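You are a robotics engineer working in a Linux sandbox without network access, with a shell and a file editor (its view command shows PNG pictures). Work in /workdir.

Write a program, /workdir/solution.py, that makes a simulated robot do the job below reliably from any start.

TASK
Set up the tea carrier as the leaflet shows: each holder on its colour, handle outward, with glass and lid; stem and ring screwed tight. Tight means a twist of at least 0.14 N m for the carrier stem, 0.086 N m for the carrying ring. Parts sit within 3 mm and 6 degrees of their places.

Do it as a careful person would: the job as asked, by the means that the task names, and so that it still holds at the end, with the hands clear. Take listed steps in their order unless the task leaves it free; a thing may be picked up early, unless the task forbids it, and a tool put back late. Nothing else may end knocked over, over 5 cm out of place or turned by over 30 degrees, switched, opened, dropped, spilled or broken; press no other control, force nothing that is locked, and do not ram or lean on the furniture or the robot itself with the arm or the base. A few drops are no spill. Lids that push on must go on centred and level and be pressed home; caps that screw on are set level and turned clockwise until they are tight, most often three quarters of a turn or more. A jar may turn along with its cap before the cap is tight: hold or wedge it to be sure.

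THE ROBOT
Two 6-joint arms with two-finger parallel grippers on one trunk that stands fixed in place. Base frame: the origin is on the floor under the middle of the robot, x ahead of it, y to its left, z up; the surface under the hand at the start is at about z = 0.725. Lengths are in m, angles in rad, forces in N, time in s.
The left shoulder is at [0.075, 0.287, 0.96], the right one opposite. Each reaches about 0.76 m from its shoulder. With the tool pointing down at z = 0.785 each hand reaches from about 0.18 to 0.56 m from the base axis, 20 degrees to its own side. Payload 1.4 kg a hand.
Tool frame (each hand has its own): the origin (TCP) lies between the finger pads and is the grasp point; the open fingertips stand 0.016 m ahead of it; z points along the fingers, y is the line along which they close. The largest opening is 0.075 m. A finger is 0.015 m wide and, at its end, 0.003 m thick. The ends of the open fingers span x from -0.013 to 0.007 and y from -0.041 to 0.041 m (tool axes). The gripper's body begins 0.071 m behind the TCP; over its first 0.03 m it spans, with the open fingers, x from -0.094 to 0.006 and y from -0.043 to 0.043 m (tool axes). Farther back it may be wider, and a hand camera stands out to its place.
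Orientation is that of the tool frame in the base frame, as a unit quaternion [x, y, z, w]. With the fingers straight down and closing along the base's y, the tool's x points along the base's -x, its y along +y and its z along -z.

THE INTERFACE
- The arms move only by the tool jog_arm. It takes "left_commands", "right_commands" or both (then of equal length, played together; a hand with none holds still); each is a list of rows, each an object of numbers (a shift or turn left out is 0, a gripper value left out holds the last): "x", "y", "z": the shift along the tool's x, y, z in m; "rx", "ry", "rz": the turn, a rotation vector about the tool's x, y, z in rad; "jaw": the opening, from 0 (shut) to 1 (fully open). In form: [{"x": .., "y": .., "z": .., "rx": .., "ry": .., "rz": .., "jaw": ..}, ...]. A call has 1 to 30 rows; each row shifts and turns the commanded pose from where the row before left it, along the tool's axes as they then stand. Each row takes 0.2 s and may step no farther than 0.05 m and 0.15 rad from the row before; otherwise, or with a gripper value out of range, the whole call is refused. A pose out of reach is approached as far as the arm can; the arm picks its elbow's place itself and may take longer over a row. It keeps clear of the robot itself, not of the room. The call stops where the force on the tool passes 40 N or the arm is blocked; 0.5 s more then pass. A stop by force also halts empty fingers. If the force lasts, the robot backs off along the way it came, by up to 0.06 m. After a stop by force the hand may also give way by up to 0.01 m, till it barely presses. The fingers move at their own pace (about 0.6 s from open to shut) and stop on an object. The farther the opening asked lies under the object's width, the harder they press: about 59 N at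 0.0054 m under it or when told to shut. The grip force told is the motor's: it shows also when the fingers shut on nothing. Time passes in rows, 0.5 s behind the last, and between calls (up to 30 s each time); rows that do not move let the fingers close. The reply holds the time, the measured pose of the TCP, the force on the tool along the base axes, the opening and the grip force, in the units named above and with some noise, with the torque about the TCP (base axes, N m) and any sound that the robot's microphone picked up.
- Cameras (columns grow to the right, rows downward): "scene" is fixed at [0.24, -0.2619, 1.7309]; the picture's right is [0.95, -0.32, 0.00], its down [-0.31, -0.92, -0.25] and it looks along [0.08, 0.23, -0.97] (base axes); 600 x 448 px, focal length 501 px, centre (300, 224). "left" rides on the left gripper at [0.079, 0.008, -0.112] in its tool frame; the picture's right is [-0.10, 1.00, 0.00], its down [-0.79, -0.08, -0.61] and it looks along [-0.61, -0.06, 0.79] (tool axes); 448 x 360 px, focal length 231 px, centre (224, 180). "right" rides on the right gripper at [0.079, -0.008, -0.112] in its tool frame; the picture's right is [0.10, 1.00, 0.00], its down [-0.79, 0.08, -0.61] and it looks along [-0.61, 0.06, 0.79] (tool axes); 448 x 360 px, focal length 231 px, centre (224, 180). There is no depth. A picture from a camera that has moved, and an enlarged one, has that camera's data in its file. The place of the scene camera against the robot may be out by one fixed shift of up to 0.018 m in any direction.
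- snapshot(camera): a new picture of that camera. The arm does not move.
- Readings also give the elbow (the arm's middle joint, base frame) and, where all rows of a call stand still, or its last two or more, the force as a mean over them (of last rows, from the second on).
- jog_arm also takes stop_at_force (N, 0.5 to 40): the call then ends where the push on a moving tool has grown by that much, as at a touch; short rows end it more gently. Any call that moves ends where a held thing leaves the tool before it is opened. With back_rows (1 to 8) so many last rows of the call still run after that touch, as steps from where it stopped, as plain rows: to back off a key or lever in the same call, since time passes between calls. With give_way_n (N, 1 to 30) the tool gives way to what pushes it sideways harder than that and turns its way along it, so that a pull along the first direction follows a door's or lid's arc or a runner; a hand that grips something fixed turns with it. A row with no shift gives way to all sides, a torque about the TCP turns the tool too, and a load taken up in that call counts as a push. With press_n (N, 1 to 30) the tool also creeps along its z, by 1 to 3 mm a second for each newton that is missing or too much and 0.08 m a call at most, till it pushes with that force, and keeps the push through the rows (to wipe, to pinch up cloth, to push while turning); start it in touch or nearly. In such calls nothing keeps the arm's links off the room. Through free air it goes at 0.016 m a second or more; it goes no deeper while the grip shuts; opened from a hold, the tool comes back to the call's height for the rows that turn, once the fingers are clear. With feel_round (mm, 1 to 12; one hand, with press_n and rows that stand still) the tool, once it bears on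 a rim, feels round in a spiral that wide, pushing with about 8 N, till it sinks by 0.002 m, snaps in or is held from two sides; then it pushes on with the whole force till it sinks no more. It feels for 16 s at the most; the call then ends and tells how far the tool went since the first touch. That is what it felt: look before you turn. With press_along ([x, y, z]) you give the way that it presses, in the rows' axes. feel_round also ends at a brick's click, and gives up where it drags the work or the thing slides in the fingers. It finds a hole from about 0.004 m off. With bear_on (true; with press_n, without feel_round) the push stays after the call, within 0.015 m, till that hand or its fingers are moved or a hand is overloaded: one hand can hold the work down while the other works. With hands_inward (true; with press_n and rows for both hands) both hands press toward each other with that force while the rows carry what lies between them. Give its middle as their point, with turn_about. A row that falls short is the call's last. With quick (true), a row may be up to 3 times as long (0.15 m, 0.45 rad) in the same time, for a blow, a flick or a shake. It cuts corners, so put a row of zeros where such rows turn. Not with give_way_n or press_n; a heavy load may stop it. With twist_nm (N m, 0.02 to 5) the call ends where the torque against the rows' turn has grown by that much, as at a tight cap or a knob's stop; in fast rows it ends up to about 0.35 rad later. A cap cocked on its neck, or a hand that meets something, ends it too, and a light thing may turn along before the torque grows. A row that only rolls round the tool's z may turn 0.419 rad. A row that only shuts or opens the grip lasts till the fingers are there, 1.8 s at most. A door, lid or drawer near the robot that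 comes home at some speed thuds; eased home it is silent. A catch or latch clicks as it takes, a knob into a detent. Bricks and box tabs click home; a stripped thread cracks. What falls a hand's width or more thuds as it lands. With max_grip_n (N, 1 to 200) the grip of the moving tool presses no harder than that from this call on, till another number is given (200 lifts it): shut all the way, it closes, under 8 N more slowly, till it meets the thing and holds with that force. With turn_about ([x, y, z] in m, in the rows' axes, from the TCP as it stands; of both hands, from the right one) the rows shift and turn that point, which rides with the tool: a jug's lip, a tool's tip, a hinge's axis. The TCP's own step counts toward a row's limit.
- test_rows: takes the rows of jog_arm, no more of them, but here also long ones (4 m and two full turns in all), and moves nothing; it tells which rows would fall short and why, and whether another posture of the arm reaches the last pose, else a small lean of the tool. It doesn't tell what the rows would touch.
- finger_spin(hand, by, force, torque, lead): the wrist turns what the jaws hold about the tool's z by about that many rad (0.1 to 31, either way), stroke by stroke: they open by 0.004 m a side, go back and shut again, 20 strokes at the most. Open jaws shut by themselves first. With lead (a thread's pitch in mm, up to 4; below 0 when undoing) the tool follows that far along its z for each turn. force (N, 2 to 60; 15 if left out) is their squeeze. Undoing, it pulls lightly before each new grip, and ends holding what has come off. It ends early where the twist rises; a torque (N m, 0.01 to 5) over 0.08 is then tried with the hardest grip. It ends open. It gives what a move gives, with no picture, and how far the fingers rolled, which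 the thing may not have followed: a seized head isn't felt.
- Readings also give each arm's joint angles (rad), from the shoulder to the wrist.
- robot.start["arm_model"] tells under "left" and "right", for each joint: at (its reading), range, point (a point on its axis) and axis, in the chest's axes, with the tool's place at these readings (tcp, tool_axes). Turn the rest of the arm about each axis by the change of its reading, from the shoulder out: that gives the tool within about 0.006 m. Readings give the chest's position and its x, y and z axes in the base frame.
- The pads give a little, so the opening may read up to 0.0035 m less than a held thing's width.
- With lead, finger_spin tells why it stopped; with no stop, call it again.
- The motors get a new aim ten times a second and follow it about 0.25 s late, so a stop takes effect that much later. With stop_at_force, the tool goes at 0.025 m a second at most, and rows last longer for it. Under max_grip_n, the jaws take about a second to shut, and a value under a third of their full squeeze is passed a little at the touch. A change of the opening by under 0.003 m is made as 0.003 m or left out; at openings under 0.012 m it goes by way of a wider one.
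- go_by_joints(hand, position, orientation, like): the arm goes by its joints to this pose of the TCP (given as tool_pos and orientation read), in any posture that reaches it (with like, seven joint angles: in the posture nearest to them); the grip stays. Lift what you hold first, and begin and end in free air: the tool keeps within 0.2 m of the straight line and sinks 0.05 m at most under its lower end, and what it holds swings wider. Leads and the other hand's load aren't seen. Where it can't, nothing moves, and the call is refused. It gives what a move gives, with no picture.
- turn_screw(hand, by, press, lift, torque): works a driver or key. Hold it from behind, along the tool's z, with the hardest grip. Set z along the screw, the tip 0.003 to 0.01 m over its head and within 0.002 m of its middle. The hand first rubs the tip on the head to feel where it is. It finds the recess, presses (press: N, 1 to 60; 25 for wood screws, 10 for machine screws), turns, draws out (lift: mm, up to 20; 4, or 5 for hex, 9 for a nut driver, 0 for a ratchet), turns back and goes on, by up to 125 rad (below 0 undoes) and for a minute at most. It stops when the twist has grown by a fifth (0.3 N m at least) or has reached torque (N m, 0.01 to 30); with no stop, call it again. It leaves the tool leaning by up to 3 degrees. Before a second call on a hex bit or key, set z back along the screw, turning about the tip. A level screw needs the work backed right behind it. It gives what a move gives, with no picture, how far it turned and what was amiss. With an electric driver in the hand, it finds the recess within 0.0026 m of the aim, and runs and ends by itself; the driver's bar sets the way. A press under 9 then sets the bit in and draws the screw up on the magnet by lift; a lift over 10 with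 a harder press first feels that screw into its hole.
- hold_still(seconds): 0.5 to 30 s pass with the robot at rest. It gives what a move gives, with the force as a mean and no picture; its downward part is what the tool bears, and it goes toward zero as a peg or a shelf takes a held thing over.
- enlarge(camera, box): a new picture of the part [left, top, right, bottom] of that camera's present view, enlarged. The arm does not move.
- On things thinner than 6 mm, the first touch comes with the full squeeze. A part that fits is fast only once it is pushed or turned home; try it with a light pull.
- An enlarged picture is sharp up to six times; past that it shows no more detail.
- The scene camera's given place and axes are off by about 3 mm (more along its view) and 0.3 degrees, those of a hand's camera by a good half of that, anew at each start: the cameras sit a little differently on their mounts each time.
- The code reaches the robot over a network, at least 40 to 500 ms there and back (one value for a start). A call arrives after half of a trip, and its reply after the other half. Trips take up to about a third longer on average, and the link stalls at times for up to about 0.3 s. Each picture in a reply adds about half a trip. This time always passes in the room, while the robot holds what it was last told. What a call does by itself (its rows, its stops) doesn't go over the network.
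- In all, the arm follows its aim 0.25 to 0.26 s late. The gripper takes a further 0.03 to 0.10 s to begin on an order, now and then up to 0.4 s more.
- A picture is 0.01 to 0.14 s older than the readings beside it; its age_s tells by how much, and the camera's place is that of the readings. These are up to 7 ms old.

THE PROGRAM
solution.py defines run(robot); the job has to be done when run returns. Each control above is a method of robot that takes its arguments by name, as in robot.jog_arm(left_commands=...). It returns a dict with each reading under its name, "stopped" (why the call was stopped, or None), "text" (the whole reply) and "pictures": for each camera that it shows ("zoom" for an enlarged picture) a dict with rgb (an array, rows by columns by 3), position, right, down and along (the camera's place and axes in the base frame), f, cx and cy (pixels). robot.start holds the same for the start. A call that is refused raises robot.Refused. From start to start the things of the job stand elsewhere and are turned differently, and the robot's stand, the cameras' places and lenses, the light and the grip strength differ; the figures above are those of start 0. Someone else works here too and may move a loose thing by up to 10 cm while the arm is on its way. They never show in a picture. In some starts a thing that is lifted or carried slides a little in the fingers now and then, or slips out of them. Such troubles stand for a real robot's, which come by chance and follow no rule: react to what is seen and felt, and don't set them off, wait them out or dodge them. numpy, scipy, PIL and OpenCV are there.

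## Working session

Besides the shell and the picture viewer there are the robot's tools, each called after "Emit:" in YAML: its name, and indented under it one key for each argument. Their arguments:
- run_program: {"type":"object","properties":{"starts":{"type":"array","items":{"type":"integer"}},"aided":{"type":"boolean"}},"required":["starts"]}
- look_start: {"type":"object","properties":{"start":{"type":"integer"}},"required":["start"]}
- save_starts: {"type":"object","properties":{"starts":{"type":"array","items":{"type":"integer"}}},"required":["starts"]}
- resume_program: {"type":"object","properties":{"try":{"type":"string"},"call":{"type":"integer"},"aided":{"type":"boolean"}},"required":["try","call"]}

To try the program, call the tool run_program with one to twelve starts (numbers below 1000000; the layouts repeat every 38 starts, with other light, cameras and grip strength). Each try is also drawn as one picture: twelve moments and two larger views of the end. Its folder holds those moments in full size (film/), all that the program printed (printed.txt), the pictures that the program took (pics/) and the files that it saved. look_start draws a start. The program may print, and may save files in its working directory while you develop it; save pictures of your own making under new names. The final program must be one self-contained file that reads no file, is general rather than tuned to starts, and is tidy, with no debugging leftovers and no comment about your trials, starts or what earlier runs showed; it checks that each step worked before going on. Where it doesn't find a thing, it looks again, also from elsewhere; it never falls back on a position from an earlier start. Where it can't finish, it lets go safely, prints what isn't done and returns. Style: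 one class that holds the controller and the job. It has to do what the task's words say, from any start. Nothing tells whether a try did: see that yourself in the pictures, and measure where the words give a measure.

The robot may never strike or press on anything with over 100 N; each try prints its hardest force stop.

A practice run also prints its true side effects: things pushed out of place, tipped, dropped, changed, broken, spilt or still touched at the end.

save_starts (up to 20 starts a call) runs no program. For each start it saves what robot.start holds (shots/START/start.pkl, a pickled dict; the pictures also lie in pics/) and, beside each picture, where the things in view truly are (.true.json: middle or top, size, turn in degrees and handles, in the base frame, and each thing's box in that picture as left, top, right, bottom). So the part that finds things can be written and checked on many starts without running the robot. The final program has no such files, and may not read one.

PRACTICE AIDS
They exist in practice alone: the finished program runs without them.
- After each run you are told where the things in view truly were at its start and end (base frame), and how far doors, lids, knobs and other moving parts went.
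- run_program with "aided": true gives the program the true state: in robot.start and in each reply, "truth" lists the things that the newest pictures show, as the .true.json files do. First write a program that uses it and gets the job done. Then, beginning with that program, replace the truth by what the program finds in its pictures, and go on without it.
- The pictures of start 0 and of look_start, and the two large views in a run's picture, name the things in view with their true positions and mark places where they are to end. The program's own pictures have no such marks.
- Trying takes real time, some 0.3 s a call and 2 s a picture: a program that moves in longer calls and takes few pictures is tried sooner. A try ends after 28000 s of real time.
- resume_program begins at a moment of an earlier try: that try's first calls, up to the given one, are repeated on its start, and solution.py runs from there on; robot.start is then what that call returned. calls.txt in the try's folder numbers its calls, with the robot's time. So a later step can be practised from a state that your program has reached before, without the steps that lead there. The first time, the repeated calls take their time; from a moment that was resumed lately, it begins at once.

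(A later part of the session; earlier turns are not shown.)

```bash
cd /workdir && grep -n "JUDGED holder\|MISHAP" runs/034_start140/log.txt | head -40; cat dev/chk.py; python dev/chk.py 034; cat src/c_pictures.py
```

```text
75:114 t220 JUDGED holder for the green place True 0.7 [-0.3  0.7  0.1] [ 0.  -0.1 -0.2] 0.25
98:141 t279 JUDGED holder for the blue place True 0.69 [-0.4  0.3  0.2] [ 0.  -0.1  0.5] 0.2
118:164 t325 JUDGED holder for the white place True 0.57 [-0.7  0.4  0. ] [0.1 0.4 1.3] 0.27
140:190 t377 JUDGED holder for the red place True 0.58 [ 0.   0.7 -0. ] [-0.   0.  -0.1] 0.22
162:215 t426 JUDGED holder for the yellow place True 0.68 [ 0.3 -0.2  0.2] [ 0.1 -0.2  0.2] 0.13
167:224 t451 JUDGED holder for the red place True 0.75 [ 0.   0.8 -0.4] [ 0.2 -0.4 -1. ] 0.29
168:224 t451 JUDGED holder for the yellow place True 0.72 [ 0.5 -0.2 -0.2] [-0.  -0.1  0.2] 0.18
169:224 t451 JUDGED holder for the green place True 0.71 [-0.3  0.6 -0.2] [-0.2  0.1 -0.2] 0.23
170:224 t451 JUDGED holder for the blue place True 0.69 [-0.2  0.1 -0.5] [-0.   0.1  0.7] 0.19
171:224 t451 JUDGED holder for the white place True 0.76 [-0.6  0.3 -0.2] [ 0.1 -0.1  0.9] 0.23
297:364 t742 MISHAP the ring is not where it was
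679:845 t1713 MISHAP the ring is not where it was
691:876 t1818 MISHAP the ring is not where it was
701:904 t1896 MISHAP the ring is not where it was
"per-run summary of threads, mishaps, worst judged"
import sys,glob,re
for run in sorted(glob.glob('/workdir/runs/%s*'%sys.argv[1]),key=lambda r:int(r.split('start')[-1])):
    L=[re.sub(' +',' ',l.strip()).replace('[ ','[') for l in open(run+'/log.txt')]
    out=[]
    for k in('stem','ring'):
        st=[(i,l) for i,l in enumerate(L) if ' STROKE ' in l and ' %s '%k in l]
        if not st: out.append(k+' none');continue
        i=st[-1][0];rd=[l for l in L[:i] if 'READINGS' in l][-1].split('READINGS')[1]
        z=lambda l:re.findall(r'\[([^\]]*)\]',l)[0].split()[2]
        j=([l for l in L if "JUDGED %s"%k in l] or ["none"])[-1].split()
        out.append('%s n%d z %s>%s%s mis %s'%(k,len(st),z(st[0][1]),z(st[-1][1]),rd,j[-1]))
    last={}
    for l in L:
        if ' JUDGED ' in l: last[re.split(' True| False',l.split('JUDGED ')[1])[0]]=float(l.split()[-1])
    print(run.split('start')[-1],' | '.join(out),'| worst',max(last.values()),'redo',sum(' False ' in l and 'JUDGED' in l for l in L),'relay',sum(' relay ' in l for l in L))
    for l in L:
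        if re.search('MISHAP|MISSING|STOP|Traceback',l): print('    ',l[:130])
58 stem n9 z 11.7>7.6 [0.32, 0.28, 0.33, 0.33] mis 0.06 | ring n22 z 183.8>178.6 [0.26, 0.25, 0.25, 0.24] mis 0.06 | worst 0.55 redo 2 relay 1
     137 t300 MISHAP the holder for the yellow place is not where it was
59 stem n9 z 11.3>7.6 [0.38, 0.31, 0.31, 0.29] mis 0.2 | ring n32 z 183.7>178.1 [0.31, 0.27, 0.22, 0.21] mis 0.13 | worst 0.41 redo 2 relay 1
     694 t1364 MISHAP the left arm was stopped: stopped in row 8 (left hand): the held thing left the tool; the commanded pose is now t
     705 t1385 MISHAP the bowl is not where it was
     861 t1757 MISHAP the left arm was stopped: stopped in row 6 (left hand): the held thing left the tool; the commanded pose is now t
     1191 t2284 STOP stopped in row 4 (left hand): the held thing left the tool; the commanded pose is now the measured one
     1213 t2313 STOP stopped in row 3 (left hand): the held thing left the tool; the commanded pose is now the measured one
     1238 t2344 STOP stopped in row 4 (left hand): the held thing left the tool; the commanded pose is now the measured one
62 stem n9 z 11.4>8.1 [0.3, 0.31, 0.34, 0.32] mis 0.08 | ring n13 z 183.5>178.5 [0.36, 0.34, 0.29, 0.29] mis 0.1 | worst 0.55 redo 2 relay 3
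79 stem n9 z 11.>7. [0.43, 0.46, 0.46, 0.44] mis 0.27 | ring n25 z 183.7>178.2 [0.21, 0.31, 0.28, 0.28] mis 0.06 | worst 0.54 redo 2 relay 1
87 stem n9 z 11.7>8.3 [0.37, 0.25, 0.3, 0.28] mis 0.04 | ring n25 z 183.7>178.2 [0.34, 0.34, 0.28, 0.3] mis 0.09 | worst 0.51 redo 2 relay 1
     819 t1603 MISHAP the tray is not where it was
102 stem n9 z 11.6>8.2 [0.53, 0.48, 0.47, 0.48] mis 0.06 | ring n25 z 183.6>178.2 [0.48, 0.25, 0.25, 0.21] mis 0.11 | worst 0.44 redo 2 relay 2
     199 t395 MISHAP the left arm was stopped: stopped in row 4 (left hand): the held thing left the tool; the commanded pose is now th
     497 t1034 MISHAP the lid for the red place is not where it was
     871 t1792 MISHAP the ring is not where it was
116 stem n9 z 11.3>7.7 [0.45, 0.44, 0.45, 0.48] mis 0.09 | ring n39 z 184.>178.2 [0.3, 0.33, 0.33, 0.27] mis 0.13 | worst 0.59 redo 1 relay 2
     111 t247 MISHAP the holder for the white place is not where it was
     1072 t2105 STOP stopped in row 4 (left hand): the held thing left the tool; the commanded pose is now the measured one
     1093 t2132 STOP stopped in row 4 (left hand): the held thing left the tool; the commanded pose is now the measured one
     1113 t2160 STOP stopped in row 4 (left hand): the held thing left the tool; the commanded pose is now the measured one
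     1150 t2209 STOP stopped in row 4 (left hand): the held thing left the tool; the commanded pose is now the measured one
     1202 t2279 STOP stopped in row 4 (left hand): the held thing left the tool; the commanded pose is now the measured one
     1221 t2305 STOP stopped in row 4 (left hand): the held thing left the tool; the commanded pose is now the measured one
     1224 t2307 MISHAP the tray is not where it was
     1249 t2360 STOP stopped in row 4 (right hand): the held thing left the tool; the commanded pose is now the measured one
128 stem n9 z 10.9>7.7 [0.43, 0.45, 0.42, 0.43] mis 0.11 | ring n25 z 183.7>178.4 [0.32, 0.23, 0.23, 0.23] mis 0.11 | worst 0.51 redo 1 relay 2
133 stem n12 z 11.2>8. [0.51, 0.48, 0.44, 0.46] mis 0.04 | ring n25 z 183.4>178.1 [0.34, 0.26, 0.26, 0.22] mis 0.19 | worst 0.54 redo 4 relay 1
140 stem n10 z 11.7>8.3 [0.44, 0.43, 0.41, 0.42] mis 0.04 | ring n26 z 183.9>178.4 [0.5, 0.44, 0.34, 0.34] mis 0.17 | worst 0.54 redo 2 relay 5
     364 t742 MISHAP the ring is not where it was
     845 t1713 MISHAP the ring is not where it was
     876 t1818 MISHAP the ring is not where it was
     904 t1896 MISHAP the ring is not where it was
# ---------------------------------------------------------------- pictures

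def camera_pose(picture):
    pose = shift(picture["position"])
    pose[:3, :3] = Rotation.from_matrix(np.c_[picture["right"], picture["down"], picture["along"]]).as_matrix()
    return pose


def project(view, points):
    local = moved(inv(view.pose), points)
    return local[..., :2] / np.maximum(local[..., 2:], 0.01) * view.f + view.centre


def sample(image, pixels):
    pixels = np.clip(pixels, -1e4, 1e4).astype(np.float32)
    values = cv2.remap(image, np.atleast_2d(pixels[..., 0]), np.atleast_2d(pixels[..., 1]), cv2.INTER_LINEAR)
    return values.reshape(pixels.shape[:-1] + image.shape[2:])


def edge_directions(tone, faint):
    """Doubled direction of the edges as two channels, of length 1 where they are well over faint."""
    dx, dy = (cv2.Scharr(tone, -1, 1 - k, k, scale=1 / 32) for k in (0, 1))
    xx, yy, xy = (np.einsum("ijk,ijk->ij", a, b) for a, b in ((dx, dx), (dy, dy), (dx, dy)))
    return np.dstack([xx - yy, 2 * xy]) / (xx + yy + faint ** 2)[..., None]


def doubled(normals):
    return np.stack([normals[..., 0] ** 2 - normals[..., 1] ** 2, 2 * normals[..., 0] * normals[..., 1]], -1)


def edges_in_view(view, kind, pose, screens, framed=True):
    """Edge points and tangents, in its own frame, that the view should show of a part at this pose."""
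    eye = moved(inv(pose), view.pose[:3, 3])
    spacing = max(1.2 * MM, 3 * norm(eye) / view.f)
    points, tangents = (np.vstack(part) for part in zip(*[outline(body, eye, spacing) for body in SHAPES[kind]]))
    placed = moved(pose, points)
    shown = (sample(view.free, project(view, placed)) > 0) | (not framed)
    for bodies, where, seen_from in ((SHAPES[kind], points, eye), (screens, placed, view.pose[:3, 3])):
        for body in bodies:
            if shown.any() and not body.clear:
                shown[shown] = ~hidden_by(body, where[shown], seen_from)
    return Item(points=points[shown], tangents=tangents[shown])


def pixels_of(view, edges, pose):
    """Pixels and normals of a part's edges."""
    pixels = project(view, moved(pose, edges.points))
    along = project(view, moved(pose, edges.points + 0.1 * MM * edges.tangents)) - pixels
    return pixels, unit(along)[:, ::-1] * [-1, 1]


def agreement(view, pixels, normals):
    """How well an outline lies on the picture's edges. A short one counts for less."""
    return (sample(view.edges, pixels) * doubled(normals)).sum() / (len(pixels) + 12) if len(pixels) else 0.0


def offset_scores(view, pixels, normals, reach):
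    """How well an outline lies on edges, for each shift by up to reach pixels."""
    low, high = np.round(pixels.min(0)).astype(int), np.round(pixels.max(0)).astype(int)
    stencil = np.zeros((*(high - low + 1)[::-1], 2), np.float32)
    np.add.at(stencil, tuple((np.round(pixels).astype(int) - low).T[::-1]), doubled(normals) / len(pixels))
    field = cv2.warpAffine(view.edges, np.c_[np.eye(2), reach - low], (high - low + 2 * reach + 1).tolist(), flags=cv2.INTER_NEAREST)
    return cv2.matchTemplate(field, stencil, cv2.TM_CCORR)


def best_offset(view, pixels, normals, spread):
    """The shift in the picture that lays an outline on edges best, and how well it does."""
    reach = int(np.clip(3 * spread, 2, 60))
    score = offset_scores(view, pixels, normals, reach)
    offsets = np.dstack(np.meshgrid(*[np.arange(-reach, reach + 1)] * 2))
    best = np.argmax(score - 0.015 * (offsets ** 2).sum(-1) / spread ** 2)
    return offsets.reshape(-1, 2)[best], score.flat[best]


def nearest_edges(view, pixels, normals, spread):
    """Offset along the normals to the likeliest picture edge, and that edge's weight."""
    steps = np.arange(-np.ceil(2 * spread) - 1, np.ceil(2 * spread) + 1.1, 0.5)
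    line = pixels[:, None] + steps[:, None] * normals[:, None]
    rows = [sample(view.tone, line + side * normals[:, None, ::-1] * [-1, 1]) for side in (-1.2, 0, 1.2)]
    mean = sum(rows) / 3
    across = norm(mean[:, 2:] - mean[:, :-2], axis=2)
    before, peak, after, steps = across[:, :-2], across[:, 1:-1], across[:, 2:], steps[2:-2]
    strength = np.maximum(peak - 0.6 * norm(rows[2] - rows[0], axis=2)[:, 2:-2], 0)
    weight = np.where((peak >= before) & (peak > after), strength / (strength + 0.025), 0)
    best = np.arange(len(pixels)), (weight * np.exp(-0.5 * (steps / spread) ** 2)).argmax(1)
    offset = steps + 0.25 * (before - after) / np.minimum(before - 2 * peak + after, -1e-9)
    return np.clip(offset[best], -3 * spread, 3 * spread), weight[best]


def level_grid(low, high, cell, height):
    x, y = np.meshgrid(np.arange(low[0], high[0], cell), np.arange(low[1], high[1], cell))
    return np.dstack([x, y, np.full(x.shape, TABLE + height)])


def tray_by_colour(view):
    """The tray's rough pose, from the triangle of its red, green and blue sockets."""
    cell = 3 * MM
    grid = level_grid((0.05, -0.5), (0.75, 0.5), cell, 8 * MM)
    pixels = project(view, grid)
    tone = sample(view.tone, pixels) * sample(view.free, pixels)[..., None]
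    purity = (tone - np.maximum(np.roll(tone, 1, 2), np.roll(tone, 2, 2))) / (tone + 0.1)
    purity = cv2.blur(np.clip(purity / np.float32([0.35, 0.22, 0.25]), 0, 1), (15, 15))
    best = Item(score=0.45, pose=None)
    for yaw in np.arange(0, 360, 3) * DEGREE:
        steps = np.round((spin(2, yaw) @ SOCKETS[[0, 2, 3]])[:, 1::-1, 3] / cell).astype(int)
        seen = np.array([np.roll(purity[..., k], -step, (0, 1)) for k, step in enumerate(steps)])
        score = (seen.min(0) + seen.mean(0)) / 2 * (seen.min(0) > 0.4)
        if score.max() > best.score:
            best = Item(score=score.max(), pose=shift(grid.reshape(-1, 3)[score.argmax()] - 8 * MM * UP) @ spin(2, yaw))
    return best.pose


def from_above(views, low, high, height):
    """Mean tone and edge directions of the views, laid on a level plane in cells of 1 mm."""
    size = np.ceil((np.array(high) - low) / MM).astype(int)
    total = np.zeros((size[1], size[0], 6), np.float32)
    coarse = level_grid(low, high, 0.01, height)
    for view in views:
        rows, columns = np.nonzero(sample(view.free, project(view, coarse)))
        if len(rows):
            first, last = np.maximum([columns.min() - 1, rows.min() - 1], 0) * 10, np.minimum(np.array([columns.max() + 1, rows.max() + 1]) * 10, size)
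            plane = inv(view.pose) @ shift(np.r_[low + first * MM, TABLE + height])
            lens = np.array([[view.f, 0, view.centre[0]], [0, view.f, view.centre[1]], [0, 0, 1]])
            warp = lens @ (plane[:3, [0, 1, 3]] * [MM, MM, 1])
            tone, free = (cv2.warpPerspective(image, warp, (last - first).tolist(), flags=cv2.INTER_LINEAR | cv2.WARP_INVERSE_MAP)
                          for image in (view.tone, view.free))
            layers = np.dstack([tone, edge_directions(tone, 0.008), np.ones_like(free)])
            total[first[1]:last[1], first[0]:last[0]] += layers * free[..., None]
    return total[..., :3] / (total[..., 5:] + 1e-6), total[..., 3:5] / np.maximum(total[..., 5:], 1)


def circle_kernel(radius):
    offsets = np.dstack(np.meshgrid(*[np.arange(-int(radius) - 2, int(radius) + 3)] * 2))
    band = np.maximum(1 - abs(norm(offsets, axis=2) - radius), 0)
    return band / band.sum(), doubled(unit(offsets))


def circle_score(edges, radius):
    """How well the edges round each cell follow a circle of that radius (in cells)."""
    band, directions = circle_kernel(radius)
    return sum(cv2.filter2D(edges[..., k], -1, band * directions[..., k]) for k in (0, 1))


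def painted(tone, paint):
    """How well each cell's colour lies within the paint's ranges of green to red and of blue to green."""
    ratios = (tone[..., 1:] + 0.01) / (tone[..., :2] + 0.01)
    low, high = np.array(PAINTS[paint], np.float32).T
    return np.clip(1 + np.minimum(ratios - low, high - ratios).min(-1) / 0.05, 0, 1) * (tone.max(-1) > 0.05)


def leaflet_foot(tone, low, tray):
    """Pose of the middle of the leaflet's lower edge: the start of a wide white sheet beyond the tray."""
    white, best = painted(tone, "white"), Item(score=60, pose=None)
    for yaw in np.arange(-30, 31) * DEGREE:
        frame = shift(tray) @ spin(2, yaw)
        grid = moved(frame, level_grid((0.1, -0.5), (0.55, 0.5), 2 * MM, -TABLE))
        strip = sample(white, (grid[..., :2] - low) / MM)
        step = np.roll(cv2.blur(strip, (9, 1)), -6, 1) - np.roll(cv2.blur(strip, (5, 1)), 3, 1)
        score = cv2.blur(step, (1, 211), borderType=cv2.BORDER_CONSTANT) * 211
        if score.max() > best.score:
            best = Item(score=score.max(), pose=shift(grid.reshape(-1, 3)[score.argmax()]) @ spin(2, yaw))
    return best.pose


def peaks(score, count, apart):
    """Columns and rows of the highest peaks."""
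    score, found = score.copy(), []
    for _ in range(count):
        found.append(cv2.minMaxLoc(score)[3])
        cv2.circle(score, found[-1], apart, -9, -1)
    return found


def halved(view):
    """The view at half its size, in which outlines need to fit only roughly."""
    edges, free, paint = (cv2.resize(image, None, fx=0.5, fy=0.5, interpolation=cv2.INTER_AREA) for image in (view.edges, view.free, view.paint))
    return Item(pose=view.pose, f=view.f / 2, centre=view.centre / 2 - 0.25, free=free, paint=paint,
                edges=edges / (norm(edges, axis=2, keepdims=True) + 0.2))


def paint_at(views, points):
    return np.mean([sample(view.paint, project(view, points)) for view in views], 0)


def scan(views, kind, attitudes, around, reach, taken):
    """For each attitude of a part, the place within reach of around where it fits the views best.

    The part has to rest on the table or be close to one of the solids that are taken."""
    corners = surface_points(SOLIDS[kind])
    centred, attitudes = shift(-corners[:, 2].mean() * UP), shift(-attitudes[:, :3, 3]) @ attitudes
    steps = np.arange(-reach, reach, max(2 * MM, reach / 15))
    grid = around + np.stack(np.meshgrid(steps, steps, steps, indexing="ij")[::-1], -1).reshape(len(steps), -1, 3)
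    pixels, room = [project(view, grid) for view in views], distance_to(taken, grid)
    propped, weight = room < norm(moved(centred, corners), axis=1).max(), (room > 0) * (1 + paint_at(views, grid))
    for attitude in attitudes @ centred:
        lowest = grid[:, 0, 2] + moved(attitude, corners)[:, 2].min() - TABLE
        middle = around + UP * steps[abs(lowest).argmin()] * (reach > 0.02)
        pose, total = shift(middle) @ attitude, np.zeros(room.shape)
        for view, places in zip(views, pixels):
            offsets = places - project(view, middle)
            most = int(min(abs(offsets).max(), 200)) + 2
            scores = offset_scores(view, *pixels_of(view, edges_in_view(view, kind, pose, (), False), pose), most)
            total += sample(cv2.dilate(scores, np.ones((3, 3))), offsets + most)
        total *= weight * (lowest[:, None] > -7 * MM) * (propped | (lowest[:, None] < 5 * MM))
        middle = grid.reshape(-1, 3)[total.argmax()]
        yield Item(score=total.max(), middle=middle, pose=shift(middle) @ attitude)


def fallen_poses(views, kind, point, taken):
    """The likeliest poses, where its paint shows, of a part that has come to rest anyhow near a point on the table."""
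    def best(fits):
        return max(fits, key=lambda fit: fit.score)

    def refined(fit, step, reach):
        turns = product((0, -step, step), repeat=3) if step else [(0, 0, 0)]
        return best(scan(views, kind, np.array([nudged(fit.pose, np.r_[0, 0, 0, turn]) for turn in turns]), fit.middle, reach, taken))

    tiles = point + np.array(list(product((-0.09, 0, 0.09), (-0.09, 0, 0.09), [0.05])))
    cube, small = np.array(list(product(np.linspace(-0.045, 0.045, 10), repeat=3))), [halved(view) for view in views]
    rough = [scan(small, kind, FALLS.get(kind, TUMBLED), tile, 0.046, taken) for tile in tiles if paint_at(small, tile + cube).max() > 0.3]
    fits = sorted((refined(best(fits), 0, 0.014) for fits in zip(*rough)), key=lambda fit: -fit.score)[:4]
    for step in (6 * DEGREE, 3 * DEGREE, 2 * DEGREE):
        fits = [refined(fit, step, 0.006) for fit in fits]
    return [fit.pose for fit in fits if paint_at(views, fit.middle[None])[0] > 0.3]
```

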